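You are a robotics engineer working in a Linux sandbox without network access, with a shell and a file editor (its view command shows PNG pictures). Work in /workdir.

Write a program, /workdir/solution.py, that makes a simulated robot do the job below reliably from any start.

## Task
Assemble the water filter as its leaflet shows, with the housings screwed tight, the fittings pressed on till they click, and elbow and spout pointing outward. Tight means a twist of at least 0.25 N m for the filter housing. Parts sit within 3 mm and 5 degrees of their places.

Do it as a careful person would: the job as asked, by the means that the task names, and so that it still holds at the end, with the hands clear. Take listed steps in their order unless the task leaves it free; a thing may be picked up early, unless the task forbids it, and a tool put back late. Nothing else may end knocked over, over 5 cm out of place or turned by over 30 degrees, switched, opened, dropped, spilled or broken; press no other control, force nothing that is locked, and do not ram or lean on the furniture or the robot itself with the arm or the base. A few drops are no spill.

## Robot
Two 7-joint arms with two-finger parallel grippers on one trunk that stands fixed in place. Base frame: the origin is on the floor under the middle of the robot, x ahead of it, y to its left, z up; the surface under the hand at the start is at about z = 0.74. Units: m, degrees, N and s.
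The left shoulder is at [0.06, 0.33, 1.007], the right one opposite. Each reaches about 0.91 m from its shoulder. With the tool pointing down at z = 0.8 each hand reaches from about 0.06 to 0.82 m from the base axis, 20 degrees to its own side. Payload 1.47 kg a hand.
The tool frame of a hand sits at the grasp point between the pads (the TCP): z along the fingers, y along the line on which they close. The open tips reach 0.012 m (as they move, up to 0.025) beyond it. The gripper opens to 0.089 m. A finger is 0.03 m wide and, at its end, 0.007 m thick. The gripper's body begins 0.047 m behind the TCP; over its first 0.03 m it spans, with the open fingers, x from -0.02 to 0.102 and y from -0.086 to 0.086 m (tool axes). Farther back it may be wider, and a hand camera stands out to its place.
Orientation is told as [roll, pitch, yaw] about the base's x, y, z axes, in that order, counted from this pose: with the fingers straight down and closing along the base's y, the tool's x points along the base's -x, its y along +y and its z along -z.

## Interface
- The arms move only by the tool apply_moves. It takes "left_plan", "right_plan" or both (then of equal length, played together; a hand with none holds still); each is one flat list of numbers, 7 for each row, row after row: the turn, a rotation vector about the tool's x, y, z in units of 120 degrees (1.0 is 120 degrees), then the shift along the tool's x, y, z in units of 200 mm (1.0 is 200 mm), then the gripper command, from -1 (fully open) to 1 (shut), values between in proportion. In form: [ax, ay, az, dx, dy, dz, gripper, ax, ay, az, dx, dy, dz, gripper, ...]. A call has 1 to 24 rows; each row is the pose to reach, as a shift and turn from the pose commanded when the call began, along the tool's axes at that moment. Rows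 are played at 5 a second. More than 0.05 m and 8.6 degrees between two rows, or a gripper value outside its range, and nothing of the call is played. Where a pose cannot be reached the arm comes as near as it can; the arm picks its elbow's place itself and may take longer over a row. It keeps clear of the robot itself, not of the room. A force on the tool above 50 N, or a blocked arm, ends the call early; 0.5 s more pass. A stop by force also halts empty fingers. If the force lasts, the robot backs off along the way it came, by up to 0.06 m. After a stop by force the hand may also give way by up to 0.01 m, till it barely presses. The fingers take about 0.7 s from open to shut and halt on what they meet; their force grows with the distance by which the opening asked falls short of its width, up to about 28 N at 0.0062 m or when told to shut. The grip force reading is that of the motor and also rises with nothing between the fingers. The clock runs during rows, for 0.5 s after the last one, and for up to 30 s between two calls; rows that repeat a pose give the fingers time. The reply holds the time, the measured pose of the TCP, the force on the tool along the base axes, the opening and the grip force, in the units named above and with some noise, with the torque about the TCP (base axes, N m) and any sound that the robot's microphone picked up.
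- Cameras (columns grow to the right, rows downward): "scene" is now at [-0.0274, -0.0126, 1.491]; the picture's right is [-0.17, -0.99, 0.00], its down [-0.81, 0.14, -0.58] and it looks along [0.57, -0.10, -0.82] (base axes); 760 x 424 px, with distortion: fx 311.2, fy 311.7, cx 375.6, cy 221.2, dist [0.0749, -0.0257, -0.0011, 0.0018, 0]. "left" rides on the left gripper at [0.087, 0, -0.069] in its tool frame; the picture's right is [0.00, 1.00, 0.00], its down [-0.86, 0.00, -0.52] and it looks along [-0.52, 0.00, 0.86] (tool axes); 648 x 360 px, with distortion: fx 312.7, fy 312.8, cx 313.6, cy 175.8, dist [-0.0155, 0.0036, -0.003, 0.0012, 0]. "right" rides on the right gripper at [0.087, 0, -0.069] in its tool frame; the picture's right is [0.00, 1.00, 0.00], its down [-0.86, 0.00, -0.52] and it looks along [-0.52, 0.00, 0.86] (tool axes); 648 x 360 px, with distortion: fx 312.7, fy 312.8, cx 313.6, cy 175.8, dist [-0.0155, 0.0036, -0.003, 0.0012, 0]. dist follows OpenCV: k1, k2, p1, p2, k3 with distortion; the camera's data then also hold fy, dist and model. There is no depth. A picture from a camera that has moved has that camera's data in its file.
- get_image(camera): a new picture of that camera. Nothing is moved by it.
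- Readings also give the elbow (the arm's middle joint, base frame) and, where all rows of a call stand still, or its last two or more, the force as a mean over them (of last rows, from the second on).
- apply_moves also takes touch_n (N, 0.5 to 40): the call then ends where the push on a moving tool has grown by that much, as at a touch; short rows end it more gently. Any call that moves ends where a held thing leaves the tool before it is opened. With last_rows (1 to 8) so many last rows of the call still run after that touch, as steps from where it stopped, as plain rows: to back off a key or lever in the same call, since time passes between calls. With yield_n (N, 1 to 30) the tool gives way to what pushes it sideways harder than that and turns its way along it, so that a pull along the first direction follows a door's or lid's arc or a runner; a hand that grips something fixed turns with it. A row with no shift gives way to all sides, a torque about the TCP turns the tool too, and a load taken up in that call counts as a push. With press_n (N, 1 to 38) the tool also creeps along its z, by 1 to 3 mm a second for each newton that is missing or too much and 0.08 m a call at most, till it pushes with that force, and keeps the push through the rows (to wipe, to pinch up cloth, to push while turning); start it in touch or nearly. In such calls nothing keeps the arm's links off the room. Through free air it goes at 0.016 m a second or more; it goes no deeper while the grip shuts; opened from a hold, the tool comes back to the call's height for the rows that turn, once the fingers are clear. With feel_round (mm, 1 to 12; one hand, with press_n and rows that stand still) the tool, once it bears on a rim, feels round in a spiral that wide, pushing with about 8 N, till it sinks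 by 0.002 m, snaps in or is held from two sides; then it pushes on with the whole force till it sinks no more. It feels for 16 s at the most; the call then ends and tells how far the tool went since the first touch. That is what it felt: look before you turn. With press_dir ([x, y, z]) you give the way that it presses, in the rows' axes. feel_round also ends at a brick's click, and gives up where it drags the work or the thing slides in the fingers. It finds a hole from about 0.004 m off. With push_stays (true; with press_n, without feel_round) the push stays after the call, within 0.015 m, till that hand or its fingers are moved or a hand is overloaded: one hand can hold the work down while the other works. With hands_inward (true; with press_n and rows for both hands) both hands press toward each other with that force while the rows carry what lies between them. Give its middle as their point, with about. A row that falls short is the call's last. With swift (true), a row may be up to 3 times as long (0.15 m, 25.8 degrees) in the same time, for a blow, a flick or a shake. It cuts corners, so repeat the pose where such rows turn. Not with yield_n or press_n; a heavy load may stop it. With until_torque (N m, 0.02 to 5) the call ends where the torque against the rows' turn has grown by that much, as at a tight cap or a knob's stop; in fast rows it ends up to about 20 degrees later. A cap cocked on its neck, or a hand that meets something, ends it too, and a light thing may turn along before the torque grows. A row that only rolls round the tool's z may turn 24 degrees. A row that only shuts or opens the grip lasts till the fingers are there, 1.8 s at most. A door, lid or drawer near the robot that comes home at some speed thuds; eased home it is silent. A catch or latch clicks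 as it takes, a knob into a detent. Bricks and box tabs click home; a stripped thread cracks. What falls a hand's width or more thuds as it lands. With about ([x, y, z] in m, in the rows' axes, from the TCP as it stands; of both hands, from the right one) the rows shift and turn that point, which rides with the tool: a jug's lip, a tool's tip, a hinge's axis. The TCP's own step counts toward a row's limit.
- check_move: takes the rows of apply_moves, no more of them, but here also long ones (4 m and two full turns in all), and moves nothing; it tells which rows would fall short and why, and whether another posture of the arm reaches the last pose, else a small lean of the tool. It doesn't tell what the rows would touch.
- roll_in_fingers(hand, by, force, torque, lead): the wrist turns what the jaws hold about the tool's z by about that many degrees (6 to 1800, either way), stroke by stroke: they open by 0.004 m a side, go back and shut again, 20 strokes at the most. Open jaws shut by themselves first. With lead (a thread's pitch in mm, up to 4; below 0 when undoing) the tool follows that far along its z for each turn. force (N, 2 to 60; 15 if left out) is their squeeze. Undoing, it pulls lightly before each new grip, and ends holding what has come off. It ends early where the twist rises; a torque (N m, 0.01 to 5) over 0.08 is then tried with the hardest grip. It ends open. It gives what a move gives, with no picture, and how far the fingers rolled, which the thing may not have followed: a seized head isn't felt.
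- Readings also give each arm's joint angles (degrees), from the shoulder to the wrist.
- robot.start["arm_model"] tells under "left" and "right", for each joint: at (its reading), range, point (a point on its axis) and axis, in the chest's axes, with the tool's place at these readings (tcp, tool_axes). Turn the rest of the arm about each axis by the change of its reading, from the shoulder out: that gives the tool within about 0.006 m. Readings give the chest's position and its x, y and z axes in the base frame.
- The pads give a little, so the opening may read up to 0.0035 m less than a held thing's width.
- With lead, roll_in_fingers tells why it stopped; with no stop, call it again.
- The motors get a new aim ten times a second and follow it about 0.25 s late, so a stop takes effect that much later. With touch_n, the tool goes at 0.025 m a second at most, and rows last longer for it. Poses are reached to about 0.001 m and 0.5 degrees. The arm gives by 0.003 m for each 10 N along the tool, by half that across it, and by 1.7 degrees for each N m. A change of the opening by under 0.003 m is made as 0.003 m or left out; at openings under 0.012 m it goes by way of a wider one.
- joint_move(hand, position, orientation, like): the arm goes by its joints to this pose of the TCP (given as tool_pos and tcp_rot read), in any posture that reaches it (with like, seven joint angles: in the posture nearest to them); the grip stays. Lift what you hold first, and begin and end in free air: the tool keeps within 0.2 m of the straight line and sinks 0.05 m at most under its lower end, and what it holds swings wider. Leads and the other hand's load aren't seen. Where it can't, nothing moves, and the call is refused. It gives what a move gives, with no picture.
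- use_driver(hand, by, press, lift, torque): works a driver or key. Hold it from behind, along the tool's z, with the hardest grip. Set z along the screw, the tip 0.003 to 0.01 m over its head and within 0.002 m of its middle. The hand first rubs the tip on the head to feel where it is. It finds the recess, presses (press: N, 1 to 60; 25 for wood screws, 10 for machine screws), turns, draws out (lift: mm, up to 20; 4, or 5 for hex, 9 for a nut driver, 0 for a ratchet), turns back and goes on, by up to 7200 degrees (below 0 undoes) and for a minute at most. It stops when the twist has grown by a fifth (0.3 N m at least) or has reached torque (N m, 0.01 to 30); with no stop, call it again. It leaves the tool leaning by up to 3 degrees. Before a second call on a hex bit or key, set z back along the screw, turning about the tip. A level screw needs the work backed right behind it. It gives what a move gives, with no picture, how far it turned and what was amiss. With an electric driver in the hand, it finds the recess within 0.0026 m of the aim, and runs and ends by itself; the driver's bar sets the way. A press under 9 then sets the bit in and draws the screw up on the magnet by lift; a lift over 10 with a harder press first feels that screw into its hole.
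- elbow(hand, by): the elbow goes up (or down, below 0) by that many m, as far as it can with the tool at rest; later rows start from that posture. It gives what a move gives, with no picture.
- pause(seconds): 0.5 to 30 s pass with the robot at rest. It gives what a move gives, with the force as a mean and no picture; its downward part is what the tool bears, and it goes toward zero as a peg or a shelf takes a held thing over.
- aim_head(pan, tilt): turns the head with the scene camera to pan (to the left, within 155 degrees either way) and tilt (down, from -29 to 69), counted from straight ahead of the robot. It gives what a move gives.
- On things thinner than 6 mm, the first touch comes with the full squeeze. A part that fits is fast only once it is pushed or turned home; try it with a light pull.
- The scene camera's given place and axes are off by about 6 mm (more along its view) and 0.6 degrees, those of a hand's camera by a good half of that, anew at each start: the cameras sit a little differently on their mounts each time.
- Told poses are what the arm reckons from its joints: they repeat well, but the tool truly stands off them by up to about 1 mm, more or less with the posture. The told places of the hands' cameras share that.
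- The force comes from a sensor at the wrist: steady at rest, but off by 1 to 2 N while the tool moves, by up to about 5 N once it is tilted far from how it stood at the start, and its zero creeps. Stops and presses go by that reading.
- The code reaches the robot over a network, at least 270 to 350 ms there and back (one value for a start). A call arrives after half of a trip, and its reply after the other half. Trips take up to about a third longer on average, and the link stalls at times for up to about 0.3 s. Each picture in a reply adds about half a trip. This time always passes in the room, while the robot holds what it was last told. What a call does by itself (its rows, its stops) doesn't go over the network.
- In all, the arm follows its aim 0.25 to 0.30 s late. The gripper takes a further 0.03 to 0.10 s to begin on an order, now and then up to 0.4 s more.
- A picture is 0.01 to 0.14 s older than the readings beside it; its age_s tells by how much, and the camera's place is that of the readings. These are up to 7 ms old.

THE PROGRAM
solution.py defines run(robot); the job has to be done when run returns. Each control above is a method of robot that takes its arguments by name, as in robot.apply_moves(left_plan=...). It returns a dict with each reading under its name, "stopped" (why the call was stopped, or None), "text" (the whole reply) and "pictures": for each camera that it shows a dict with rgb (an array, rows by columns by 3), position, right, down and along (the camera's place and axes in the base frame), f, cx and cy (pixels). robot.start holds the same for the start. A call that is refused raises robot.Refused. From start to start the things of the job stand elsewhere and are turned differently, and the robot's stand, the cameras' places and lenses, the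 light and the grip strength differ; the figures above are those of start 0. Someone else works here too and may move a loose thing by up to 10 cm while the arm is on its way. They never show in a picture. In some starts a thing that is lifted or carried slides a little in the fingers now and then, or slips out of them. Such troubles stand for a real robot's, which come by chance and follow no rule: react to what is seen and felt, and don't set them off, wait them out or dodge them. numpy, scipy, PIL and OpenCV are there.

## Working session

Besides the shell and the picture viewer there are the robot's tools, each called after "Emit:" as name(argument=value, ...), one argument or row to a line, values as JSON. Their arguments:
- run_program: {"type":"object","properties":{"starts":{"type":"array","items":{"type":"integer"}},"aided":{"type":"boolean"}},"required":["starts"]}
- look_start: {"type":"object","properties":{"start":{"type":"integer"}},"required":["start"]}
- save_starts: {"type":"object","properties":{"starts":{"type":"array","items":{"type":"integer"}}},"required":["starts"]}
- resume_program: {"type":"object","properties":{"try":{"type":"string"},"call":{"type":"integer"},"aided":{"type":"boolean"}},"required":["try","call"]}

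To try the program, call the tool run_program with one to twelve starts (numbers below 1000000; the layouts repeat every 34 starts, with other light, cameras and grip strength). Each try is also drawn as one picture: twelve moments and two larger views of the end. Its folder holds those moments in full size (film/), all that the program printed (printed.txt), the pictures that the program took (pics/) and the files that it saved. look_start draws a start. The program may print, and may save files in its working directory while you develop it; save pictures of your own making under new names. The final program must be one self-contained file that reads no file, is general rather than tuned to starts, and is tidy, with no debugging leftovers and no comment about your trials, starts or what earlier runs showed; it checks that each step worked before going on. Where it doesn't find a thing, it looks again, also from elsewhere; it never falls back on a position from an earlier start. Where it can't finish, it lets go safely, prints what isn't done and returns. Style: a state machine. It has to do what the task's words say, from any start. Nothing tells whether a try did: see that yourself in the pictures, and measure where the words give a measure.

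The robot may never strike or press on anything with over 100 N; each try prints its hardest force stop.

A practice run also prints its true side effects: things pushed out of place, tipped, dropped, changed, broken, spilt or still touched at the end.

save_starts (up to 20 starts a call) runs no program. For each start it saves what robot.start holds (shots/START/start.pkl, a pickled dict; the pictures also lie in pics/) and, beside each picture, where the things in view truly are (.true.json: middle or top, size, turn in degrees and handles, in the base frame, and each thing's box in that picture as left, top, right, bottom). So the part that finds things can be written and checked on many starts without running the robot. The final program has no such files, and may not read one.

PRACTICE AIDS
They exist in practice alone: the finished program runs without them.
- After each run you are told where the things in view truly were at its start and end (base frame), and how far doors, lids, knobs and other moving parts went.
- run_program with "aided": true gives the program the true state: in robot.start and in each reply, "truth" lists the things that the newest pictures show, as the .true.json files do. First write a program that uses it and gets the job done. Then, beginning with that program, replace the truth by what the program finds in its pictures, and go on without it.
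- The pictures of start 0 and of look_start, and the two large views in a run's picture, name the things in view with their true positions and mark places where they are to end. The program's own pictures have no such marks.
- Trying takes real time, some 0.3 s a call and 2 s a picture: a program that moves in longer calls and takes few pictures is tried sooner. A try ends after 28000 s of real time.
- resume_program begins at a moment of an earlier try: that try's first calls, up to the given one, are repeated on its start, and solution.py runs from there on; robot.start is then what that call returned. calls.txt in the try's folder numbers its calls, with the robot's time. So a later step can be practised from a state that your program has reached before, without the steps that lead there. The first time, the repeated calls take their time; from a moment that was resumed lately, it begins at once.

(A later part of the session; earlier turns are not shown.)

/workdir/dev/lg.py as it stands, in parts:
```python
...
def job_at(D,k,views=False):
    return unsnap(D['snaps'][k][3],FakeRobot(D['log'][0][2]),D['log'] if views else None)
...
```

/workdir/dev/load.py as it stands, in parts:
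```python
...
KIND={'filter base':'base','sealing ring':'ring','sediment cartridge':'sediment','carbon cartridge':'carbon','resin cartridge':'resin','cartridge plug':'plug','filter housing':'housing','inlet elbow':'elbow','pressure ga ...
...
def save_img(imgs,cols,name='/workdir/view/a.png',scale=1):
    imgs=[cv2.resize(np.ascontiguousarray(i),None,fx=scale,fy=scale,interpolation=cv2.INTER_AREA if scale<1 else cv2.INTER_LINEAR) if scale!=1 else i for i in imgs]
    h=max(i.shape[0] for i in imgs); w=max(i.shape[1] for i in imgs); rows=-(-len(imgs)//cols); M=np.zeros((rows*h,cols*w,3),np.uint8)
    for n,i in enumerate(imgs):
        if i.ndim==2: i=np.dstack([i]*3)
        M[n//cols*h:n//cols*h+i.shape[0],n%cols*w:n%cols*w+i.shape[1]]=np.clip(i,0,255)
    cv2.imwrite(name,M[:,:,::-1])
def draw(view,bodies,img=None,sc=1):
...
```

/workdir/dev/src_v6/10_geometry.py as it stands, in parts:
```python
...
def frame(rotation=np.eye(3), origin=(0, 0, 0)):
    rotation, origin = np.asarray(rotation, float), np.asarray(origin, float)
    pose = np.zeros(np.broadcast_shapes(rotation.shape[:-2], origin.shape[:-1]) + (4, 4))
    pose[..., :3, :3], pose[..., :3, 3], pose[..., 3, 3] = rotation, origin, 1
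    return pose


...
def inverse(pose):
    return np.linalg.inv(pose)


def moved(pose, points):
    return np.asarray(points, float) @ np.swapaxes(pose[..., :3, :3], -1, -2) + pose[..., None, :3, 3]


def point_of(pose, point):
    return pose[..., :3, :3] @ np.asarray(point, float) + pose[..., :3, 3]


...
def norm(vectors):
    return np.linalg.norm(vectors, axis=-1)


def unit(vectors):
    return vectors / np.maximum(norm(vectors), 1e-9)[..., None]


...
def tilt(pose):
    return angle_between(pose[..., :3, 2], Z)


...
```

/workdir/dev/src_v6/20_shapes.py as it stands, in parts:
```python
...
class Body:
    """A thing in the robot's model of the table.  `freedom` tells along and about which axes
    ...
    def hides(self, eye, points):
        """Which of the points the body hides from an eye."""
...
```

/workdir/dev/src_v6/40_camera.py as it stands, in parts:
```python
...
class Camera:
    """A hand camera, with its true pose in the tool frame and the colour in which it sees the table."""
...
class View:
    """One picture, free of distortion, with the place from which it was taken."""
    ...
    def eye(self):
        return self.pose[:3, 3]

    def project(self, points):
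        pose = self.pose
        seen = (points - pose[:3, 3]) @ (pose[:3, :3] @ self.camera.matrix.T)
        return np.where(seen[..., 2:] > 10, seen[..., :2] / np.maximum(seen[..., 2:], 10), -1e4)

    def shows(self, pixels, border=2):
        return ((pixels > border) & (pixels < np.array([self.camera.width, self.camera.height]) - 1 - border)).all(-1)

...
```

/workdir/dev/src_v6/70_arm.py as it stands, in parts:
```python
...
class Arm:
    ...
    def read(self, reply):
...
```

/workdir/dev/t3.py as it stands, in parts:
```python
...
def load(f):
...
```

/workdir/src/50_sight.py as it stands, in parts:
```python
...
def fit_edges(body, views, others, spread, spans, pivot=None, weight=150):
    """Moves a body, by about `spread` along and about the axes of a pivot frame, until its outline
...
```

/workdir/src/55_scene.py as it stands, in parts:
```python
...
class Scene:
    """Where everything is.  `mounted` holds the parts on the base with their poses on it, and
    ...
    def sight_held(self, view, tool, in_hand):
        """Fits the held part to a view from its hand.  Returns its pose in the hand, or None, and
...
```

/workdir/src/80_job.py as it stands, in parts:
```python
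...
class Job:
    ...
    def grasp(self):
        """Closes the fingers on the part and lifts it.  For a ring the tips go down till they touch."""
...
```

View /workdir/view/a.png

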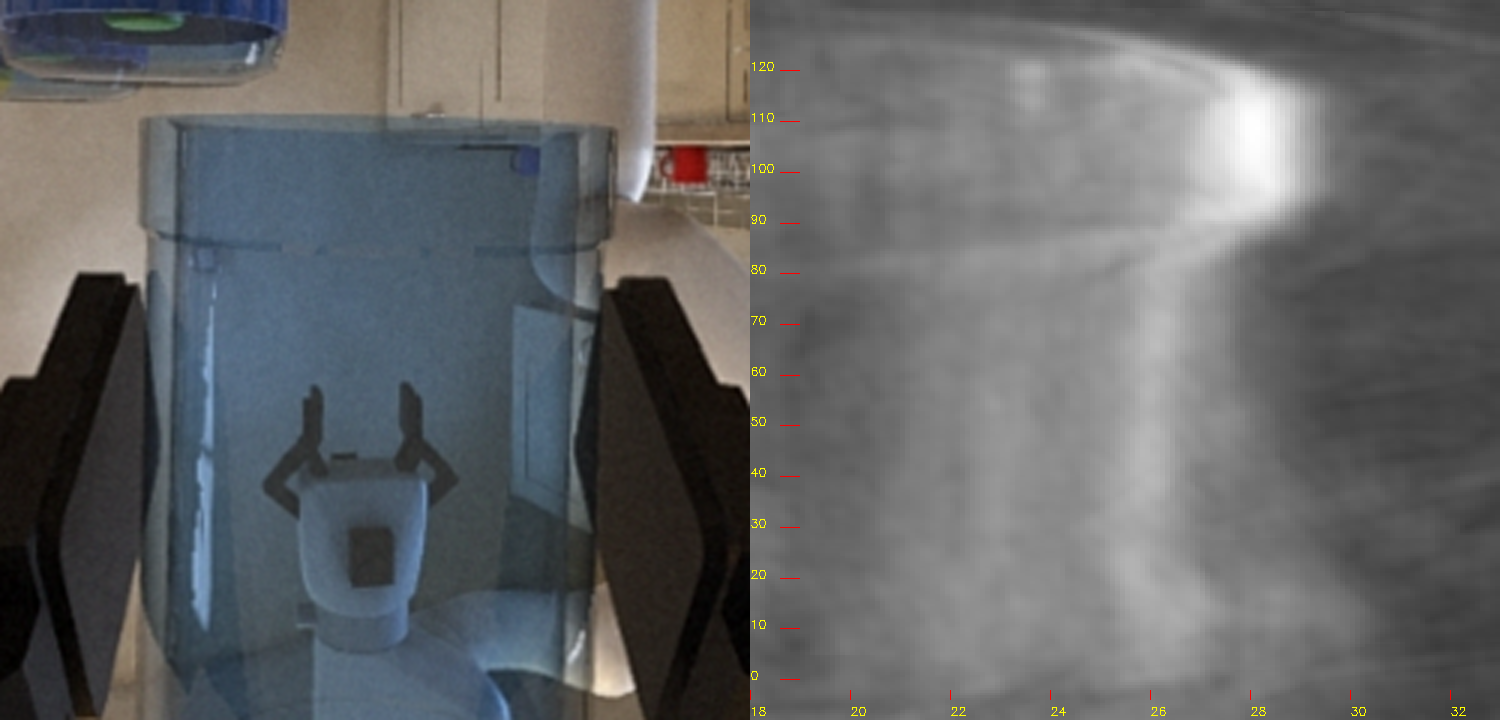

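```bash
cd /workdir; cat src/20_shapes.py; ls runs | cut -d_ -f1 | uniq -c | tail -8; du -sh runs; df -h . | tail -1
```

```text
# --------------------------------------------------------------------------------------------
# Shapes of the things on the table, each built of rods and slabs
# --------------------------------------------------------------------------------------------

TABLE, TABLE_SIZE = 740.0, (790, 1240)
Solid = namedtuple("Solid", "pose half is_round bore colour")


def rod(radius, bottom, top, colour, pose=np.eye(4), bore=0.0):
    return Solid(pose @ shift(z=(bottom + top) / 2), np.array([radius, radius, (top - bottom) / 2]), True, bore, colour)


def slab(length, width, bottom, top, colour, pose=np.eye(4)):
    return Solid(pose @ shift(z=(bottom + top) / 2), np.array([length, width, top - bottom]) / 2, False, 0.0, colour)


def gap_to(solid, pose, points):
    """Signed distances of points from a solid that belongs to a body at this pose."""
    place = pose @ solid.pose
    local = np.abs((points - place[:3, 3]) @ place[:3, :3])
    if solid.is_round:
        radial = np.hypot(local[..., 0], local[..., 1])
        sides = [np.maximum(radial - solid.half[0], solid.bore - radial) if solid.bore else radial - solid.half[0],
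                 local[..., 2] - solid.half[2]]
    else:
        sides = [local[..., i] - solid.half[i] for i in range(3)]
    return np.sqrt(sum(np.maximum(side, 0) ** 2 for side in sides)) + np.minimum(np.maximum.reduce(sides), 0)


def ray_entry(solid, pose, origin, directions):
    """How far along each direction a ray from the origin enters the solid; infinite on a miss."""
    place = pose @ solid.pose
    start, way = (origin - place[:3, 3]) @ place[:3, :3], directions @ place[:3, :3] + 1e-12
    ends = (np.array([-solid.half, solid.half]) - start)[:, None] / way
    enter, leave = ends.min(0), ends.max(0)
    if not solid.is_round:
        enter, leave = enter.max(1), leave.min(1)
        return np.where((enter < leave) & (leave > 0), enter, np.inf)
    square = np.sum(way[:, :2] ** 2, 1)
    nearest = -(way[:, :2] @ start[:2]) / square
    miss = start[:2] @ start[:2] / square - nearest ** 2
    outer, inner = (np.sqrt(np.maximum(r ** 2 / square - miss, 0)) for r in (solid.half[0], solid.bore))
    enter, leave = np.maximum(enter[:, 2], nearest - outer), np.minimum(leave[:, 2], nearest + outer)
    enter = np.where(np.abs(enter - nearest) < inner, nearest + inner, enter)
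    return np.where((enter < leave) & (leave > 0), enter, np.inf)


def skin(solid, spacing):
    """Points on the surface of a solid, in the frame of its body."""
    def steps(half):
        return np.linspace(-half, half, int(np.ceil(2 * half / spacing)) + 1)

    if solid.is_round:
        radius, height = solid.half[0], solid.half[2]
        rings = [(radius, z) for z in steps(height)]
        rings += [(r, z) for r in np.arange(radius - spacing, solid.bore, -spacing) for z in (-height, height)]
        points = np.vstack([circle(max(6, int(2 * np.pi * r / spacing))) * r + z * Z for r, z in rings])
    else:
        points = grid(*map(steps, solid.half))
        points = points[np.isclose(np.abs(points), solid.half).any(1)]
    return moved(solid.pose, points)


def hull(solid):
    """Points that span a solid, in the frame of its body."""
    if solid.is_round:
        return moved(solid.pose, np.vstack([circle(24) + Z, circle(24) - Z]) * solid.half)
    return moved(solid.pose, grid(*[np.linspace(-half, half, 2 + int(half / 25)) for half in solid.half]))


def outline(solid, eye, spacing):
    """Points and directions of the edges that a solid may show to an eye, in its body's frame."""
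    def steps(half):
        count = max(1, min(40, int(2 * half / spacing)))
        return ((np.arange(count) + 0.5) / count * 2 - 1) * half

    eye, pieces = point_of(inverse(solid.pose), eye), []
    if solid.is_round:
        radius, height = solid.half[0], solid.half[2]
        if height > 1:
            aside = np.degrees(np.arccos(min(1, radius / max(norm(eye[:2]), 1e-6))))
            for angle in azimuth_of(eye) + np.array([-aside, aside]):
                pieces.append((moved(turn(Z, angle), grid([radius], [0], steps(height))), Z))
        for r, z in itertools.product({radius, solid.bore} - {0}, (-height, height)):
            ring = circle(int(np.clip(2 * np.pi * r / spacing, 6, 60)))
            pieces.append((ring * r + z * Z, np.cross(Z, ring)))
    else:
        for axis in range(3):
            spans = [steps(half) if i == axis else (-half, half) for i, half in enumerate(solid.half)]
            pieces.append((grid(*spans), np.eye(3)[axis]))
    points = np.vstack([points for points, _ in pieces])
    ways = np.vstack([np.broadcast_to(way, points.shape) for points, way in pieces])
    return moved(solid.pose, points), ways @ solid.pose[:3, :3].T


BASE_TOP = 36.0
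COLLARS = [(-87, 32), (0, 32), (87, 32)]
STUDS = {"elbow": (-105, -50), "gauge": (-40, -50), "knob": (35, -50), "spout": (105, -50)}
STUD_HEIGHT = 14.0
SPOUT_HOLDER = shift(-10, -74, 8)
SPOUT_BEND = [rod(6, -6, 6, "chrome", shift(35, 0, 135) @ turn(Y, angle) @ shift(-35)) for angle in range(9, 180, 18)]

SHAPES = {
    "ring": [rod(28.4, 0, 5.4, "red", bore=23.7)],
    "sediment": [rod(18.8, 0, 100, "white")],
    "carbon": [rod(18.8, 0, 100, "black")],
    "resin": [rod(18.8, 0, 100, "orange")],
    "plug": [rod(17.7, 12, 16.2, "green"), rod(4.7, 0, 12, "green"), rod(7.6, 16.2, 30, "green")],
    "housing": [rod(26, 0, 95, "glass"), rod(28, 95, 116, "blue"), rod(26, 116, 124, "glass")],
    "gauge": [rod(17, 34, 34.3, "white"), rod(17, 21, 34, "chrome"), rod(8, 0, 21, "chrome")],
    "knob": [rod(13.7, 0, 24, "blue"), rod(4.5, -0.15, 0.05, "black")],
    "elbow": [rod(10, 0, 32, "grey"), rod(7.5, 6, 34, "grey", shift(z=23) @ turn(Y, 90))],
    "spout": [rod(6, 30, 135, "chrome"), rod(10, 0, 30, "chrome"), *SPOUT_BEND, rod(6, 123, 135, "chrome", shift(70))],
    "base": [slab(279, 149, 0, BASE_TOP, "white"),
             *[rod(22.4, BASE_TOP, BASE_TOP + 19.3, "white", shift(*at), bore=20) for at in COLLARS],
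             *[rod(17, BASE_TOP, BASE_TOP + 0.1, colour, shift(*at)) for colour, at in zip(("black", "orange"), COLLARS[1:])],
             *[rod(5, BASE_TOP, BASE_TOP + 26, "white", shift(*at)) for at in COLLARS],
             *[rod(radius, BASE_TOP, BASE_TOP + STUD_HEIGHT, "chrome", shift(*at))
               for radius, at in zip((4.5, 3.5, 4, 5), STUDS.values())]],
    "ring board": [slab(269, 239, 0, 8, "teal"), slab(32, 180, 8, 22, "teal", shift(-4.5)),
                   *[slab(7, 60, 8, 16, "teal", shift(x, y)) for x in (-104, -76) for y in (-87, 0, 87)]],
    "spout board": [slab(269, 239, 0, 8, "teal"), rod(13, 0, 26, "teal", SPOUT_HOLDER, bore=10),
                    *[rod(4, 8, 20, "teal", shift(-95, y)) for y in (-70, 0, 70)]],
    "leaflet": [slab(3, 430, 0, 318, "paper", turn(Y, 31.5)), slab(166, 430, 0, 2, "paper", shift(83))],
}
FURNISHINGS = ("leaflet", "base", "ring board", "spout board")
FLAT, FREE = np.array([1.0, 1, 0, 0, 0, 1]), np.ones(6)


def whole_skin(solids):
    return np.vstack([skin(solid, 6 if max(solid.half) < 100 else 25) for solid in solids])


SKINS = {kind: whole_skin(solids) for kind, solids in SHAPES.items()}


class Body:
    """A thing in the robot's model of the table.  `freedom` tells along and about which axes
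    its pose may be uncertain."""

    def __init__(self, kind, pose, solids=None, freedom=FREE):
        self.kind, self.pose = kind, pose
        self.freedom = FLAT if kind in FURNISHINGS else freedom
        self.solids = solids or SHAPES[kind]
        self.skin = whole_skin(self.solids) if solids else SKINS[kind]
        self.middle, self.half = (self.skin.max(0) + self.skin.min(0)) / 2, np.ptp(self.skin, axis=0) / 2
        self.reach = norm(self.skin - self.middle).max()

    def at(self, pose, freedom=None):
        """A copy of the body at another pose."""
        other = copy.copy(self)
        other.pose, other.freedom = pose, self.freedom if freedom is None else freedom
        return other

    @property
    def centre(self):
        return point_of(self.pose, self.middle)

    @property
    def bottom(self):
        return moved(self.pose, self.skin)[:, 2].min()

    def faces(self, end):
        """Which points of the skin look along the body's axis, or against it."""
        return self.gap(moved(self.pose, self.skin + end * Z)) > 0.3

    def gap(self, points):
        return np.min([gap_to(solid, self.pose, points) for solid in self.solids], 0)

    def ball_gaps(self, balls, far):
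        """The gap to each of an array of balls; those that are surely far off count as `far`."""
        boxed = np.abs((balls[..., :3] - self.centre) @ self.pose[:3, :3]) - self.half
        near = (boxed < (balls[..., 3:] + far)).all(-1)
        gaps = np.full(near.shape, float(far))
        gaps[near] = np.minimum(self.gap(balls[near][:, :3]) - balls[near][:, 3], far)
        return gaps

    def hides(self, eye, points):
        """Which of the points the body hides from an eye."""
        rays, hidden = unit(points - eye), np.zeros(len(points), bool)
        near = norm(np.cross(rays, self.centre - eye)) < self.reach + 3
        if near.any():
            entry = np.min([ray_entry(solid._replace(half=solid.half - 0.1, bore=solid.bore and solid.bore + 0.1),
                                      self.pose, eye, rays[near]) for solid in self.solids], 0)
            hidden[near] = entry < norm(points[near] - eye) - 0.3
        return hidden
      3 019
      3 020
     12 021
      8 022
     12 023
      1 024
     12 025
     12 026
4.9G	runs
/dev/vda        252G  6.6G   75G   9% /
```

```bash
cd /workdir; cat > dev/held_set.py <<'E'
# collect in-hand views with truth
exec(open('/workdir/dev/lg.py').read())
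out=[]
for r in sorted(glob.glob('/workdir/runs/02[356]_*')):
    try: D=pickle.load(open(r+'/dev.pkl','rb'))
    except Exception as e: continue
    S=D['snaps']
    for k,(name,call,nlog,_) in enumerate(S[:-1]):
        if name!='align': continue
        try: j=job_at(D,k)
        except Exception as e: print(r,e); break
        b=j.task.body; I=[i for i in range(nlog,S[k+1][2]) if D['log'][i][0]=='get_image']
        for i in sorted(set(I[:1]+I[-1:])):
            q=D['log'][i][2]; T=[t for t in q.get('truth') or [] if KIND.get(t['name'])==b.kind]
            if not T: continue
            side,p=list(q['pictures'].items())[0]; arm=[a for a in j.arms if a.side==side][0]
            v=View(arm.camera,dict(p,rgb=cv2.imdecode(p['rgb'],1)),1000*D['log'][i-1][2][side+'_grip_width'])
            c=point_of(v.tool@j.as_taken,b.middle); t=min(T,key=lambda t:norm(1000*np.array(t['centre'])-c))
            if norm(1000*np.array(t['centre'])-c)>40: continue
            out.append(dict(run=r[-11:],snap=k,log=i,kind=b.kind,pic=p,opening=v.opening,mount=arm.camera.mount,wood=arm.camera.wood,as_taken=j.as_taken,truth=t,seat=j.task.step is not None,grasp=j.task.plan.grasp.tool))
    print(r,len(out),flush=True)
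for kind in set(o['kind'] for o in out): pickle.dump([o for o in out if o['kind']==kind],open('/workdir/dev/held_%s.pkl'%kind,'wb'))
E
python dev/held_set.py | tail -3; ls -la dev/held_*; sed -n 25,58p src/40_camera.py
```

```text
/workdir/runs/026_start93 1226
/workdir/runs/026_start94 1262
/workdir/runs/026_start95 1299
-rw-r--r-- 1 agent agent  23776285 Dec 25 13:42 dev/held_carbon.pkl
-rw-r--r-- 1 agent agent  41301399 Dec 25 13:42 dev/held_elbow.pkl
-rw-r--r-- 1 agent agent  22305369 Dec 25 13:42 dev/held_gauge.pkl
-rw-r--r-- 1 agent agent 113256850 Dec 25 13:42 dev/held_housing.pkl
-rw-r--r-- 1 agent agent  30874304 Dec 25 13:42 dev/held_knob.pkl
-rw-r--r-- 1 agent agent  73411341 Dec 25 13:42 dev/held_plug.pkl
-rw-r--r-- 1 agent agent  23454923 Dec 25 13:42 dev/held_resin.pkl
-rw-r--r-- 1 agent agent  70059039 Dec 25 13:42 dev/held_ring.pkl
-rw-r--r-- 1 agent agent  23408661 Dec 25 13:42 dev/held_sediment.pkl
-rw-r--r-- 1 agent agent      1426 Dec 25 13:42 dev/held_set.py
-rw-r--r-- 1 agent agent   1186305 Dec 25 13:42 dev/held_spout.pkl
                         [(11.0, 0.2, -2.8), (-12.0, 0.2, -2.8)], [(-15.0, 0.2, -8.8), (-15.0, 0.2, -25.8)]])


class Camera:
    """A hand camera, with its true pose in the tool frame and the colour in which it sees the table."""

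    def __init__(self, picture):
        self.matrix = np.array([[picture["f"], 0, picture["cx"]],
                                [0, picture.get("fy", picture["f"]), picture["cy"]], [0, 0, 1]])
        self.height, self.width = picture["rgb"].shape[:2]
        self.maps = cv2.initUndistortRectifyMap(self.matrix, np.array(picture.get("dist", np.zeros(5)), float),
                                                None, self.matrix, (self.width, self.height), cv2.CV_32FC1)
        self.mount, self.wood = CAMERA_IN_TOOL, None


class View:
    """One picture, free of distortion, with the place from which it was taken."""

    def __init__(self, camera, picture, opening):
        self.camera, self.opening = camera, opening
        self.rgb = cv2.remap(picture["rgb"], *camera.maps, cv2.INTER_CUBIC, borderMode=cv2.BORDER_REPLICATE)
        axes = np.transpose([picture["right"], picture["down"], picture["along"]])
        self.tool = frame(Rotation.from_matrix(axes).as_matrix(), 1000 * np.array(picture["position"])) @ inverse(CAMERA_IN_TOOL)
        self.fingers, self.nudge = finger_body(self.tool, opening), np.eye(4)
        self.smooth = cv2.GaussianBlur(np.sqrt(self.rgb.astype(np.float32) + 8), (0, 0), 0.6)
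        self.likeness, self.likeliest = {}, None

    def tints(self):
        red, green, blue = np.moveaxis(2 * np.log(self.smooth), -1, 0)
        return np.dstack([red - green, blue - green, green])

    def weigh_colours(self):
        """Works out the log-likelihood of each colour at each pixel.  The exposure differs from
        picture to picture, so it is taken from the wood or the boards in view."""
```

```bash
cd /workdir; cat > dev/held_eval.py <<'E'
exec(open('/workdir/dev/load.py').read())
def samples(kind):
    for o in pickle.load(open('/workdir/dev/held_%s.pkl'%kind,'rb')):
        p=dict(o['pic'],rgb=cv2.imdecode(o['pic']['rgb'],1)); cam=Camera(p); cam.mount,cam.wood=o['mount'],o['wood']
        yield o,View(cam,p,o['opening'])
def evaluate(kind,verbose=3.5,S=None):
    E=[]
    for n,(o,v) in enumerate(S or samples(kind)):
        sc=Scene(None); sc.held=Body(kind,np.eye(4)); T=1000*np.array(o['truth']['centre'])
        pose,slid=sc.sight_held(v,v.tool,o['as_taken'])
        e0=T-point_of(v.tool@o['as_taken'],sc.held.middle)
        if pose is None: print(n,o['run'],o['log'],'NONE',e0); E.append((np.nan,)*3+(norm(e0),)); continue
        e=T-point_of(v.tool@pose,sc.held.middle); tl=tilt(v.tool@pose); dt=min(abs(tl-o['truth']['tilt']),abs(180-tl-o['truth']['tilt']))
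        E.append((norm(e[:2]),abs(e[2]),dt,norm(e0)))
        if verbose and (norm(e[:2])>verbose or abs(e[2])>verbose+1 or dt>3): print(n,o['run'],o['log'],'seat' if o['seat'] else '    ','lean %.0f'%(180-tilt(o['grasp'])),'prior',e0,'err',e,'dtilt %.0f'%dt,'slid' if slid else '')
    E=np.array(E); print(kind,len(E),'median',np.nanmedian(E,0),'90%',np.nanpercentile(E,90,0),'lat>3.5: %d, z>5: %d, none %d'%((E[:,0]>3.5).sum(),(E[:,1]>5).sum(),np.isnan(E[:,0]).sum()))
    return E
if __name__=='__main__' and sys.argv[0].endswith('held_eval.py'):
    for kind in sys.argv[1:]: evaluate(kind)
E
export OMP_NUM_THREADS=1 OPENBLAS_NUM_THREADS=1; python dev/held_eval.py housing > /tmp/o0 & python dev/held_eval.py plug elbow gauge knob sediment carbon resin spout > /tmp/o1; wait; cat /tmp/o0 /tmp/o1
```

```text
7 023_start69 334      lean 17 prior [-18.7  33.3  -9.6] err [-12.8  21.7 -10. ] dtilt 22 slid
12 023_start69 521      lean 90 prior [-0.4  3.7 -1.8] err [-0.5  3.7 -1.6] dtilt 0 
13 023_start69 541 seat lean 60 prior [1.  1.6 2.3] err [1.3 3.5 2. ] dtilt 2 slid
14 023_start69 555 seat lean 60 prior [0.7 7.  1.3] err [0.4 4.5 0.7] dtilt 4 slid
15 023_start70 389 seat lean 45 prior [-1.  -0.7  1.5] err [1.8 3.7 2. ] dtilt 1 slid
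16 023_start70 397 seat lean 45 prior [-1.8 -1.   1.7] err [1.2 3.6 2.3] dtilt 1 slid
20 023_start70 585      lean 90 prior [-0.4 -0.7  0.9] err [-3.7 -1.  -3.8] dtilt 2 slid
45 023_start73 492 seat lean 75 prior [ 0.8 -0.8 -0.4] err [ 0.3  0.5 -2.9] dtilt 3 slid
46 023_start74 278 seat lean 75 prior [ 1.  -0.3  2.2] err [ 3.3 -1.9  3.7] dtilt 2 slid
47 023_start74 286 seat lean 75 prior [ 0.7 -0.4  2.4] err [ 3.  -2.   3.9] dtilt 2 slid
49 023_start74 324 seat lean 15 prior [0.4 0.1 6.4] err [-0.1  0.4  6.6] dtilt 1 
51 023_start74 419 seat lean 15 prior [-0.4  0.1  0.5] err [ 1.4 -1.7  6.5] dtilt 3 slid
53 023_start74 488      lean 105 prior [ 0.7 -2.8 -1.5] err [ 1.2 -5.9 -4.4] dtilt 0 slid
54 023_start74 491      lean 105 prior [ 0.2 -2.7 -1.7] err [ 0.4 -4.1 -2. ] dtilt 2 
83 023_start78 374 seat lean 45 prior [1.  0.8 2.6] err [ 1.1  0.3 -4.5] dtilt 6 slid
90 023_start78 521 seat lean 45 prior [1.2 2.1 3.1] err [-1.   3.5  1. ] dtilt 3 slid
95 023_start79 491 seat lean 60 prior [ 0.2 -1.1  3.5] err [ 0.2 12.5  0. ] dtilt 0 slid
96 023_start79 502 seat lean 60 prior [ 0.5 -1.6  3.8] err [-1.   4.  -0.1] dtilt 0 slid
106 25_start104 355      lean 135 prior [-8.3 -0.1 -8.1] err [-9.   0.3 -2.8] dtilt 7 slid
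107 25_start104 358      lean 135 prior [-7.3 -0.1 -9.4] err [-10.7   0.7  -3.2] dtilt 2 slid
110 25_start104 423 seat lean 60 prior [ 0.9 -1.6  1.7] err [2.5 2.6 3.1] dtilt 2 slid
111 25_start104 431 seat lean 60 prior [ 1.  -1.6  0.9] err [2.6 2.7 2.8] dtilt 2 slid
113 25_start104 547 seat lean 75 prior [ 0.2 -0.6 -7.9] err [ 0.6 -1.2 -7.7] dtilt 1 
114 25_start104 559      lean 75 prior [ 0.3 -1.7 -8.2] err [ 0.6 -2.2 -7.9] dtilt 1 
115 25_start104 581 seat lean 15 prior [-0.1 -3.  -0.3] err [-1.1  1.8 -5.1] dtilt 1 slid
117 25_start104 597      lean 15 prior [-1.1 -2.6  0.5] err [ 0.7  0.7 -7.6] dtilt 1 slid
118 25_start104 617 seat lean 15 prior [-0.5 -3.7  0.3] err [-1.3 -0.4 -7.1] dtilt 0 slid
128 25_start104 728 seat lean 15 prior [ 0.4 -0.8  0.3] err [-0.6  1.7 -5.1] dtilt 2 slid
130 25_start104 739 seat lean 16 prior [ 0.3  1.9 -5.6] err [-0.3  1.5 -5.8] dtilt 1 slid
131 25_start104 748      lean 17 prior [ 1.1  2.2 -5.5] err [ 0.7  2.2 -5.5] dtilt 1 
132 25_start104 751      lean 17 prior [ 1.5  1.6 -4.8] err [ 1.1  1.6 -4.9] dtilt 1 
138 25_start104 819 seat lean 15 prior [-0.7  0.2 -5.7] err [-0.7  0.6 -5.8] dtilt 1 
139 25_start104 822 seat lean 15 prior [-0.8 -0.3 -6.5] err [-0.9  0.3 -6.6] dtilt 0 
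140 25_start104 831      lean 16 prior [-2.2 -0.1 -5.3] err [-2.  -0.2 -5.4] dtilt 1 
141 25_start104 834      lean 16 prior [-2.2  0.5 -5. ] err [-2.2  0.3 -5.1] dtilt 1 
148 25_start104 909      lean 15 prior [-0.9 -0.2  0.2] err [-2.   0.5 -4.7] dtilt 0 slid
157 25_start105 285 seat lean 60 prior [ 0.6 -0.2  1.9] err [ 2.6 -2.4  2.6] dtilt 2 slid
168 25_start108 304 seat lean 78 prior [ 3.1 -1.9  3.1] err [ 3.2 -1.6  3.4] dtilt 2 
174 25_start108 445 seat lean 15 prior [ 0.8 -1.7  0. ] err [ 1.6 -2.4  5.5] dtilt 1 slid
177 25_start108 523      lean 105 prior [ -0.9  -1.3 -16.7] err [-0.8 -3.8 -1.4] dtilt 32 slid
182 25_start113 387 seat lean 45 prior [-0.5  0.7  1.4] err [-1.2  4.8  3. ] dtilt 1 slid
183 25_start113 395 seat lean 45 prior [-0.3  0.1  0.8] err [-1.   4.2  2.5] dtilt 1 slid
185 25_start113 478 seat lean 60 prior [ 0.5 -1.7  0.9] err [ 1.1 -0.1 -2.9] dtilt 5 slid
191 025_start80 484 seat lean 60 prior [0.6 2.4 1.7] err [0.5 3.8 3.3] dtilt 2 slid
192 025_start80 492 seat lean 60 prior [1.  2.3 2.1] err [0.9 3.7 3.7] dtilt 2 slid
196 025_start81 280 seat lean 60 prior [-0.1  1.9  1.4] err [-1.3  3.5  3.3] dtilt 1 slid
197 025_start81 288 seat lean 60 prior [-0.3  2.1  1. ] err [-1.5  3.8  3.1] dtilt 2 slid
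200 025_start81 442 seat lean 45 prior [0.1 0.2 1.4] err [-3.8  2.1  1.8] dtilt 3 slid
202 025_start82 297 seat lean 45 prior [-0.6 -2.2  2.4] err [-0.5 -3.4 -1.8] dtilt 4 slid
203 025_start82 305 seat lean 45 prior [-0.6 -1.4  2.8] err [-1.2 -2.8  6.8] dtilt 4 slid
210 025_start83 443      lean 135 prior [ 0.7 -7.8  1. ] err [ 0.7 -7.2  1.3] dtilt 0 
211 025_start83 446      lean 135 prior [ 0.1 -7.7  0.8] err [ 0.1 -7.3  1.1] dtilt 0 
222 025_start84 512 seat lean 30 prior [ 2.8 -1.3  0.4] err [ 3.7 -2.2 -0.7] dtilt 1 slid
239 025_start88 495 seat lean 60 prior [-1.6  0.9  1. ] err [-10.    4.5   0.2] dtilt 0 slid
240 025_start88 509 seat lean 60 prior [-2.1  0.7  1.5] err [-10.4   4.2   0.7] dtilt 0 slid
265 026_start85 385 seat lean 60 prior [-0.3  1.   2.6] err [-0.6 -0.8  8.6] dtilt 10 slid
268 026_start85 482 seat lean 60 prior [-0.3 -1.3  2.4] err [ 0.2 -5.4  0.3] dtilt 0 slid
288 026_start90 446 seat lean 60 prior [-1.7 -2.6  3.3] err [-2. -4.  0.] dtilt 1 slid
289 026_start90 451 seat lean 74 prior [-1.4  4.8  0.1] err [-1.   5.1  0.4] dtilt 13 
290 026_start90 460      lean 75 prior [-0.7 -0.2  5.3] err [-0.1 -0.2  5.6] dtilt 14 
295 026_start91 369 seat lean 60 prior [-0.8 -0.5  1.4] err [-1.5 -4.8  0.2] dtilt 1 slid
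301 026_start92 391 seat lean 30 prior [1.2 3.2 1.1] err [1.3 3.4 2. ] dtilt 1 
303 026_start92 471 seat lean 60 prior [-0.1 -0.   2.4] err [-1.9  3.7  0.1] dtilt 0 slid
305 026_start92 485 seat lean 62 prior [ 5.3 -8.6  0.2] err [ 5.5 -8.5  0.6] dtilt 0 
306 026_start92 495      lean 62 prior [ 0.9  0.2 11. ] err [ 1.3  0.6 10.9] dtilt 1 
307 026_start92 519 seat lean 60 prior [-0.9  2.1  2.6] err [-1.9  3.  -0.2] dtilt 0 slid
309 026_start92 529 seat lean 60 prior [ 5.4 -8.8 -0.4] err [ 5.6 -8.6  0. ] dtilt 1 
310 026_start92 532 seat lean 60 prior [ 4.7 -8.7  0.5] err [ 4.8 -8.5  0.9] dtilt 1 
311 026_start92 541      lean 60 prior [ 1.  -0.2 11.1] err [ 1.4  0.1 11. ] dtilt 1 
312 026_start92 565 seat lean 60 prior [-1.8  4.4  2.8] err [-1.5  3.5  0.1] dtilt 1 slid
313 026_start92 573 seat lean 60 prior [-2.1  4.4  2.1] err [-1.9  3.4 10.4] dtilt 3 slid
316 026_start93 378 seat lean 60 prior [-1.7 -0.1  1.8] err [-0.1  4.   0.2] dtilt 1 slid
318 026_start93 461      lean 60 prior [0.  1.1 2.7] err [0.8 1.4 6.9] dtilt 1 slid
326 026_start94 471 seat lean 60 prior [-1.1  0.1  0.4] err [ 6.6 -5.6  0.4] dtilt 1 slid
327 026_start94 474 seat lean 60 prior [-1.   0.7  0. ] err [ 6.6 -5.1 -0.9] dtilt 1 slid
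328 026_start94 481 seat lean 66 prior [ 6.7 -6.  -0.5] err [ 6.9 -5.8 -0.3] dtilt 1 
329 026_start94 489 seat lean 66 prior [ 7.6 -6.5 -0.8] err [ 7.8 -6.2 -0.6] dtilt 1 
332 026_start95 421 seat lean 75 prior [ 4.5 -1.2  2.8] err [1.3 0.5 9.3] dtilt 1 slid
333 026_start95 429 seat lean 75 prior [ 3.6 -1.4  3.7] err [-4.3  2.2  1.3] dtilt 8 slid
housing 339 median [1.9 1.7 0.6 2.7] 90% [3.9 3.7 1.8 5.7] lat>3.5: 51, z>5: 24, none 0
0 023_start68 218 seat lean 0 prior [0.4 0.1 0.3] err [ 0.4 -0.   1.6] dtilt 4 slid
1 023_start68 225 seat lean 0 prior [ 0.3  0.9 -0. ] err [0.1 0.5 1. ] dtilt 4 slid
2 023_start68 244 seat lean 0 prior [-0.3  0.   0.3] err [-0.2  0.1  0.6] dtilt 5 slid
3 023_start68 251 seat lean 0 prior [-0.5  0.1  0. ] err [-0.3  0.3  0.5] dtilt 5 slid
6 023_start69 221 seat lean 0 prior [-0.3 -1.7 -0.1] err [-0.3 -1.8  0.2] dtilt 5 slid
7 023_start69 228 seat lean 0 prior [-0.1 -1.4  0.2] err [-0.1 -1.5  0.6] dtilt 6 slid
8 023_start69 247 seat lean 0 prior [-0.2 -1.3  0.3] err [-0.2 -0.6  1.1] dtilt 6 slid
9 023_start69 254 seat lean 0 prior [ 0.1 -1.4 -0.2] err [ 0.1 -1.1  0.1] dtilt 5 slid
28 023_start72 277 seat lean 0 prior [ 1.  -1.2 -0.7] err [ 2.  -1.5  1.4] dtilt 3 slid
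36 023_start74 203 seat lean 0 prior [ 0.7 -0.1 -0.4] err [ 0.5 -0.1 -0. ] dtilt 4 slid
45 023_start75 251 seat lean 0 prior [ 0.2 -0.5 -0.4] err [ 0.2 -0.2  0.2] dtilt 5 slid
49 023_start76 225 seat lean 0 prior [-0.3  1.5 -0.4] err [-0.2  0.9  0.9] dtilt 5 slid
54 023_start77 219 seat lean 0 prior [-0.5  0.1 -0. ] err [-0.4 -0.1  0.5] dtilt 5 slid
55 023_start77 226 seat lean 0 prior [-0.7  0.2 -0.3] err [-0.6  0.2  0.4] dtilt 6 slid
61 023_start78 214 seat lean 0 prior [-0.6 -0.7 -0.7] err [-0.  -1.1 -0. ] dtilt 3 slid
84 25_start105 203 seat lean 0 prior [0.3 1.4 0.2] err [0.3 1.4 1.4] dtilt 5 slid
88 25_start105 252 seat lean 0 prior [-0.4  0.3 -0. ] err [-0.9 -0.8  1.3] dtilt 3 slid
89 25_start105 262 seat lean 0 prior [-0.6  0.3 -0. ] err [-0.8 -0.1  0.7] dtilt 6 slid
91 25_start108 221 seat lean 0 prior [ 1.  -0.3 -0.1] err [0.2 0.1 0.4] dtilt 5 slid
102 025_start80 258 seat lean 30 prior [ 0.3 -0.7 -0.5] err [ 0.6 -0.6  0. ] dtilt 4 
107 025_start80 318 seat lean 0 prior [-0.8 -1.   0. ] err [-1.  -0.8  0. ] dtilt 5 slid
109 025_start81 207 seat lean 0 prior [-0.2  0.2 -0.6] err [ 0.   0.  -0.4] dtilt 6 slid
120 025_start83 222 seat lean 0 prior [ 0.5 -0.2  0.3] err [ 0.4 -0.3  1. ] dtilt 5 slid
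121 025_start83 228      lean 0 prior [-0.5 -0.2  0.1] err [-0.7 -0.1  1.1] dtilt 4 slid
122 025_start83 231      lean 0 prior [ 0.2 -0.1 -0.1] err [ 0.2 -0.2  0.6] dtilt 4 slid
126 025_start83 312 seat lean 0 prior [ 0.1 -1.5  0.3] err [ 0.3 -1.1  0.4] dtilt 3 slid
143 025_start88 229 seat lean 0 prior [ 0.6 -1.1 -0.3] err [ 0.3 -0.5  0.9] dtilt 6 slid
144 025_start88 236 seat lean 0 prior [ 0.9 -1.5 -0.4] err [ 0.4 -0.3  1. ] dtilt 5 slid
157 026_start80 263 seat lean 0 prior [-1.5 -1.1  0.2] err [-0.8 -1.7  0.7] dtilt 4 slid
169 026_start85 327 seat lean 0 prior [-0.9  1.6 -2.5] err [-1.   1.2  0.3] dtilt 6 slid
170 026_start85 334 seat lean 0 prior [-0.4  0.8 -3.1] err [-0.6  0.4 -0.3] dtilt 6 slid
179 026_start89 219 seat lean 0 prior [0.3 2.1 0.4] err [0.5 1.8 0.4] dtilt 5 slid
183 026_start89 270 seat lean 0 prior [0.  1.2 0.3] err [ 0.1  0.8 -0.6] dtilt 4 slid
190 026_start90 257 seat lean 0 prior [-0.3  0.6  0. ] err [-0.4  0.4  1.1] dtilt 4 slid
192 026_start91 206 seat lean 0 prior [0.  0.2 0.3] err [0.3 0.7 1.3] dtilt 4 slid
193 026_start91 226 seat lean 0 prior [-1.8  1.  -1.1] err [-1.7  1.  -0.8] dtilt 4 
194 026_start91 236 seat lean 0 prior [-0.8  0.9 -1.6] err [-0.8  1.  -1. ] dtilt 7 slid
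196 026_start91 262 seat lean 0 prior [-1.3  0.5 -0.1] err [-1.4 -0.4 -0.3] dtilt 3 slid
217 026_start95 261 seat lean 0 prior [ 1.9 -1.5 -0.4] err [ 0.8 -0.4 -1.2] dtilt 4 slid
218 026_start95 265 seat lean 0 prior [ 2.  -1.3  0. ] err [ 0.6 -0.  -1. ] dtilt 4 slid
plug 221 median [1.1 0.4 0.8 1.3] 90% [2.1 1.4 4.3 2.3] lat>3.5: 0, z>5: 0, none 0
9 023_start72 640      lean 30 prior [ 3.   0.1 -1.3] err [3.6 0.8 0.4] dtilt 3 slid
28 023_start76 652      lean 45 prior [-1.5  0.3  1. ] err [-3.5  0.1 -0.4] dtilt 2 slid
31 023_start77 634      lean 30 prior [-1.4  3.1  1.8] err [-1.3  2.2 -0.1] dtilt 3 slid
32 023_start77 637      lean 30 prior [-1.7  2.7  2.6] err [-1.8  2.7  1.1] dtilt 3 slid
119 026_start92 712      lean 90 prior [-1.1  0.9 -0.2] err [-3.9  0.8  1.5] dtilt 0 slid
125 026_start94 646      lean 90 prior [0.7 0.9 0.2] err [3.4 2.4 1.8] dtilt 0 slid
130 026_start95 771      lean 60 prior [ 1.7 -1.3 -1.2] err [1.2 0.3 1.5] dtilt 7 slid
elbow 134 median [1.3 0.5 0.8 1.3] 90% [2.7 1.9 1.7 2.4] lat>3.5: 4, z>5: 0, none 0
66 026_start95 696      lean 75 prior [-0.1 -0.7  1.2] err [ 0.1 -1.   1.5] dtilt 4 
gauge 69 median [1.4 0.5 0.5 1. ] 90% [2.4 1.7 1.6 1.7] lat>3.5: 0, z>5: 0, none 0
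20 023_start78 620 seat lean 0 prior [0.7 0.3 0.6] err [1.8 0.1 2. ] dtilt 3 slid
31 25_start108 636 seat lean 0 prior [-0.6 -1.5 -0.7] err [-0.7 -1.9 -0.9] dtilt 3 slid
34 025_start80 661 seat lean 0 prior [ 1.5 -0.1  0.2] err [ 2.  -0.2  0.9] dtilt 3 slid
47 025_start88 622      lean 41 prior [ 2.1 -3.7  2.4] err [ 1.7 -3.1  2.5] dtilt 9 
56 026_start85 644 seat lean 0 prior [ 1.2 -0.5 -0.6] err [ 1.5 -0.7  0.6] dtilt 3 slid
knob 99 median [1.3 0.5 0.8 1.4] 90% [2.4 1.2 2.8 2.4] lat>3.5: 1, z>5: 0, none 0
sediment 72 median [1.2 0.5 0.5 1.5] 90% [2.1 1.1 0.9 2.4] lat>3.5: 0, z>5: 0, none 0
carbon 72 median [1.  0.5 0.4 1.2] 90% [1.9 1.2 0.8 2.4] lat>3.5: 0, z>5: 0, none 0
resin 72 median [1.1 0.5 0.4 1.3] 90% [2.1 1.1 0.7 2.6] lat>3.5: 0, z>5: 0, none 0
spout 4 median [1.4 0.3 0.6 1.8] 90% [2.2 0.4 0.9 2.7] lat>3.5: 0, z>5: 0, none 0
```

```bash
cd /workdir; cat > /tmp/a.py <<'E'
exec(open('/workdir/dev/held_eval.py').read().split('if __name')[0])
ims=[]
for n,(o,v) in enumerate(samples('housing')):
    if n in (15,95,46,51,20,203):
        b=Body('housing',v.tool@o['as_taken']); b.pose=frame(origin=1000*np.array(o['truth']['centre'])-b.centre)@b.pose
        ims.append(cv2.resize(draw(v,[b],sc=3)[:,330:1560],None,fx=0.5,fy=0.5,interpolation=cv2.INTER_AREA))
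save_img(ims,3)
E
python /tmp/a.py
```

```text
(no output)
```

View /workdir/view/a.png

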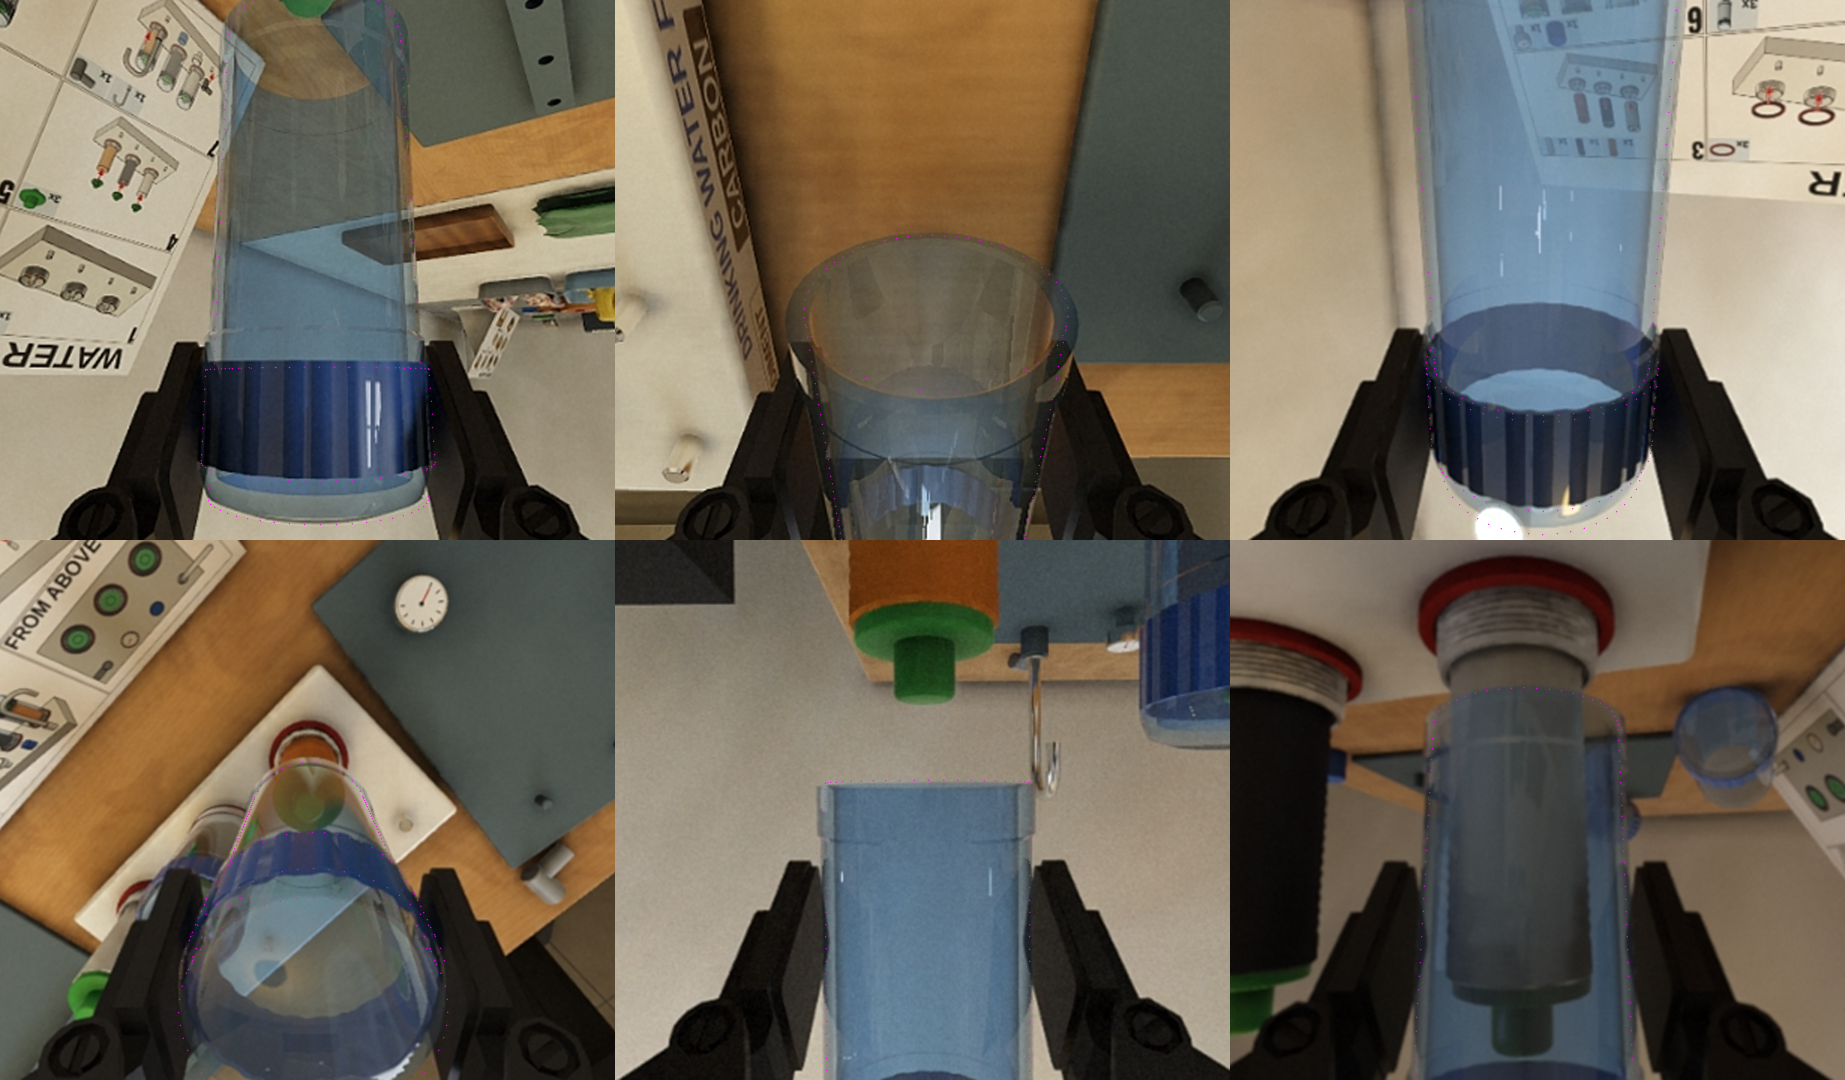

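```bash
cd /workdir; cat > /tmp/a.py <<'E'
exec(open('/workdir/dev/held_eval.py').read().split('if __name')[0])
Zs=np.arange(-6,130,0.5); Rs=np.arange(19,31,0.1)
acc=np.zeros((len(Zs),len(Rs))); cnt=np.zeros_like(acc); rim=np.zeros_like(acc); rc=np.zeros_like(acc); n=0
for o,v in samples('housing'):
    b=Body('housing',v.tool@o['as_taken']); T=1000*np.array(o['truth']['centre'])
    if norm(T-b.centre)>3.5 or abs(tilt(b.pose)-o['truth']['tilt'])>1.5: continue
    b.pose=frame(origin=T-b.centre)@b.pose
    # lateral self-alignment
    fit_edges(b,[v],[],(0.3,1.5,0.3,0.7,0.2,0.7),(5,3,2),v.tool,12)
    e=point_of(inverse(b.pose),v.eye); d=norm(e[:2]); az=np.arctan2(e[1],e[0]); n+=1
    gy,gx=np.gradient(v.smooth,axis=(0,1))
    def strength(P,Q):
        W=moved(b.pose,P.reshape(-1,3)); U=v.project(W); A=unit(v.project(moved(b.pose,Q.reshape(-1,3)))-U+1e-9)
        U=U.reshape(P.shape[:2]+(2,)).astype(np.float32); A=A.reshape(U.shape)
        g=norm(cv2.remap(gx,U,None,cv2.INTER_LINEAR)*A[...,1:]-cv2.remap(gy,U,None,cv2.INTER_LINEAR)*A[...,:1])
        ok=v.shows(U)&~v.fingers.hides(v.eye,W).reshape(U.shape[:2])
        return g/(g+0.15)*ok,ok
    if d>45:
      for s in (1,-1):
        ang=az+s*np.arccos(Rs/d)
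        P=np.stack(np.broadcast_arrays(Rs*np.cos(ang),Rs*np.sin(ang),Zs[:,None]),-1); g,ok=strength(P,P+0.5*Z); acc+=g; cnt+=ok
    for a in az+np.radians([-50,-25,0,25,50]):
        P=np.stack(np.broadcast_arrays(Rs*np.cos(a),Rs*np.sin(a),Zs[:,None]),-1); g,ok=strength(P,P+0.5*np.array([-np.sin(a),np.cos(a),0])); rim+=g; rc+=ok
ims=[]
for m in (acc/np.maximum(cnt,1),rim/np.maximum(rc,1)):
    m=(m-m.min())/np.ptp(m)*255
    m=cv2.resize(m[::-1].astype(np.uint8),(720,816),interpolation=cv2.INTER_NEAREST); m=np.dstack([m]*3)
    for R in range(19,31): cv2.putText(m,str(R),(int((R-19)*60),812),0,0.4,(255,255,0)); m[785:800,int((R-19)*60)+3]=(255,0,0)
    for z in range(0,130,5): y=int(816-(z+6.25)*6); cv2.putText(m,str(z),(0,y),0,0.4,(255,255,0)); m[y,30:50]=(255,0,0)
    ims.append(m)
save_img(ims,2); print(n)
m=acc/np.maximum(cnt,1)
for z in range(2,124,6):
    r=m[(Zs>=z-2)&(Zs<=z+2)].mean(0); pk=[i for i in range(1,len(r)-1) if r[i]>r[i-1] and r[i]>=r[i+1]]; pk=sorted(pk,key=lambda i:-r[i])[:3]; print(z,[(float(round(Rs[i],1)),float(round(r[i],2))) for i in pk])
E
python /tmp/a.py
```

```text
194
2 [(26.0, 0.72), (27.5, 0.69), (27.1, 0.69)]
8 [(26.1, 0.72), (27.4, 0.72), (23.2, 0.65)]
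14 [(26.2, 0.74), (25.8, 0.73), (27.5, 0.73)]
20 [(25.9, 0.75), (26.3, 0.75), (27.3, 0.7)]
26 [(26.1, 0.76), (27.1, 0.69), (23.8, 0.67)]
32 [(26.1, 0.76), (23.1, 0.66), (23.3, 0.66)]
38 [(26.0, 0.75), (23.1, 0.67), (24.2, 0.65)]
44 [(26.3, 0.75), (23.5, 0.67), (23.2, 0.67)]
50 [(26.2, 0.74), (23.1, 0.69), (23.5, 0.68)]
56 [(26.1, 0.76), (23.3, 0.71), (24.3, 0.7)]
62 [(26.2, 0.77), (24.2, 0.71), (23.7, 0.7)]
68 [(26.2, 0.76), (24.9, 0.7), (24.4, 0.69)]
74 [(26.5, 0.78), (23.9, 0.68), (24.3, 0.68)]
80 [(26.9, 0.77), (23.9, 0.67), (24.4, 0.67)]
86 [(27.2, 0.78), (23.8, 0.67), (24.6, 0.65)]
92 [(28.0, 0.82), (23.9, 0.64), (22.8, 0.6)]
98 [(28.1, 0.8), (26.6, 0.71), (26.3, 0.71)]
104 [(28.1, 0.79), (26.5, 0.73), (25.0, 0.69)]
110 [(28.0, 0.78), (26.2, 0.74), (24.5, 0.69)]
116 [(27.8, 0.77), (26.3, 0.74), (26.7, 0.74)]
122 [(26.1, 0.75), (25.8, 0.75), (23.4, 0.6)]
```

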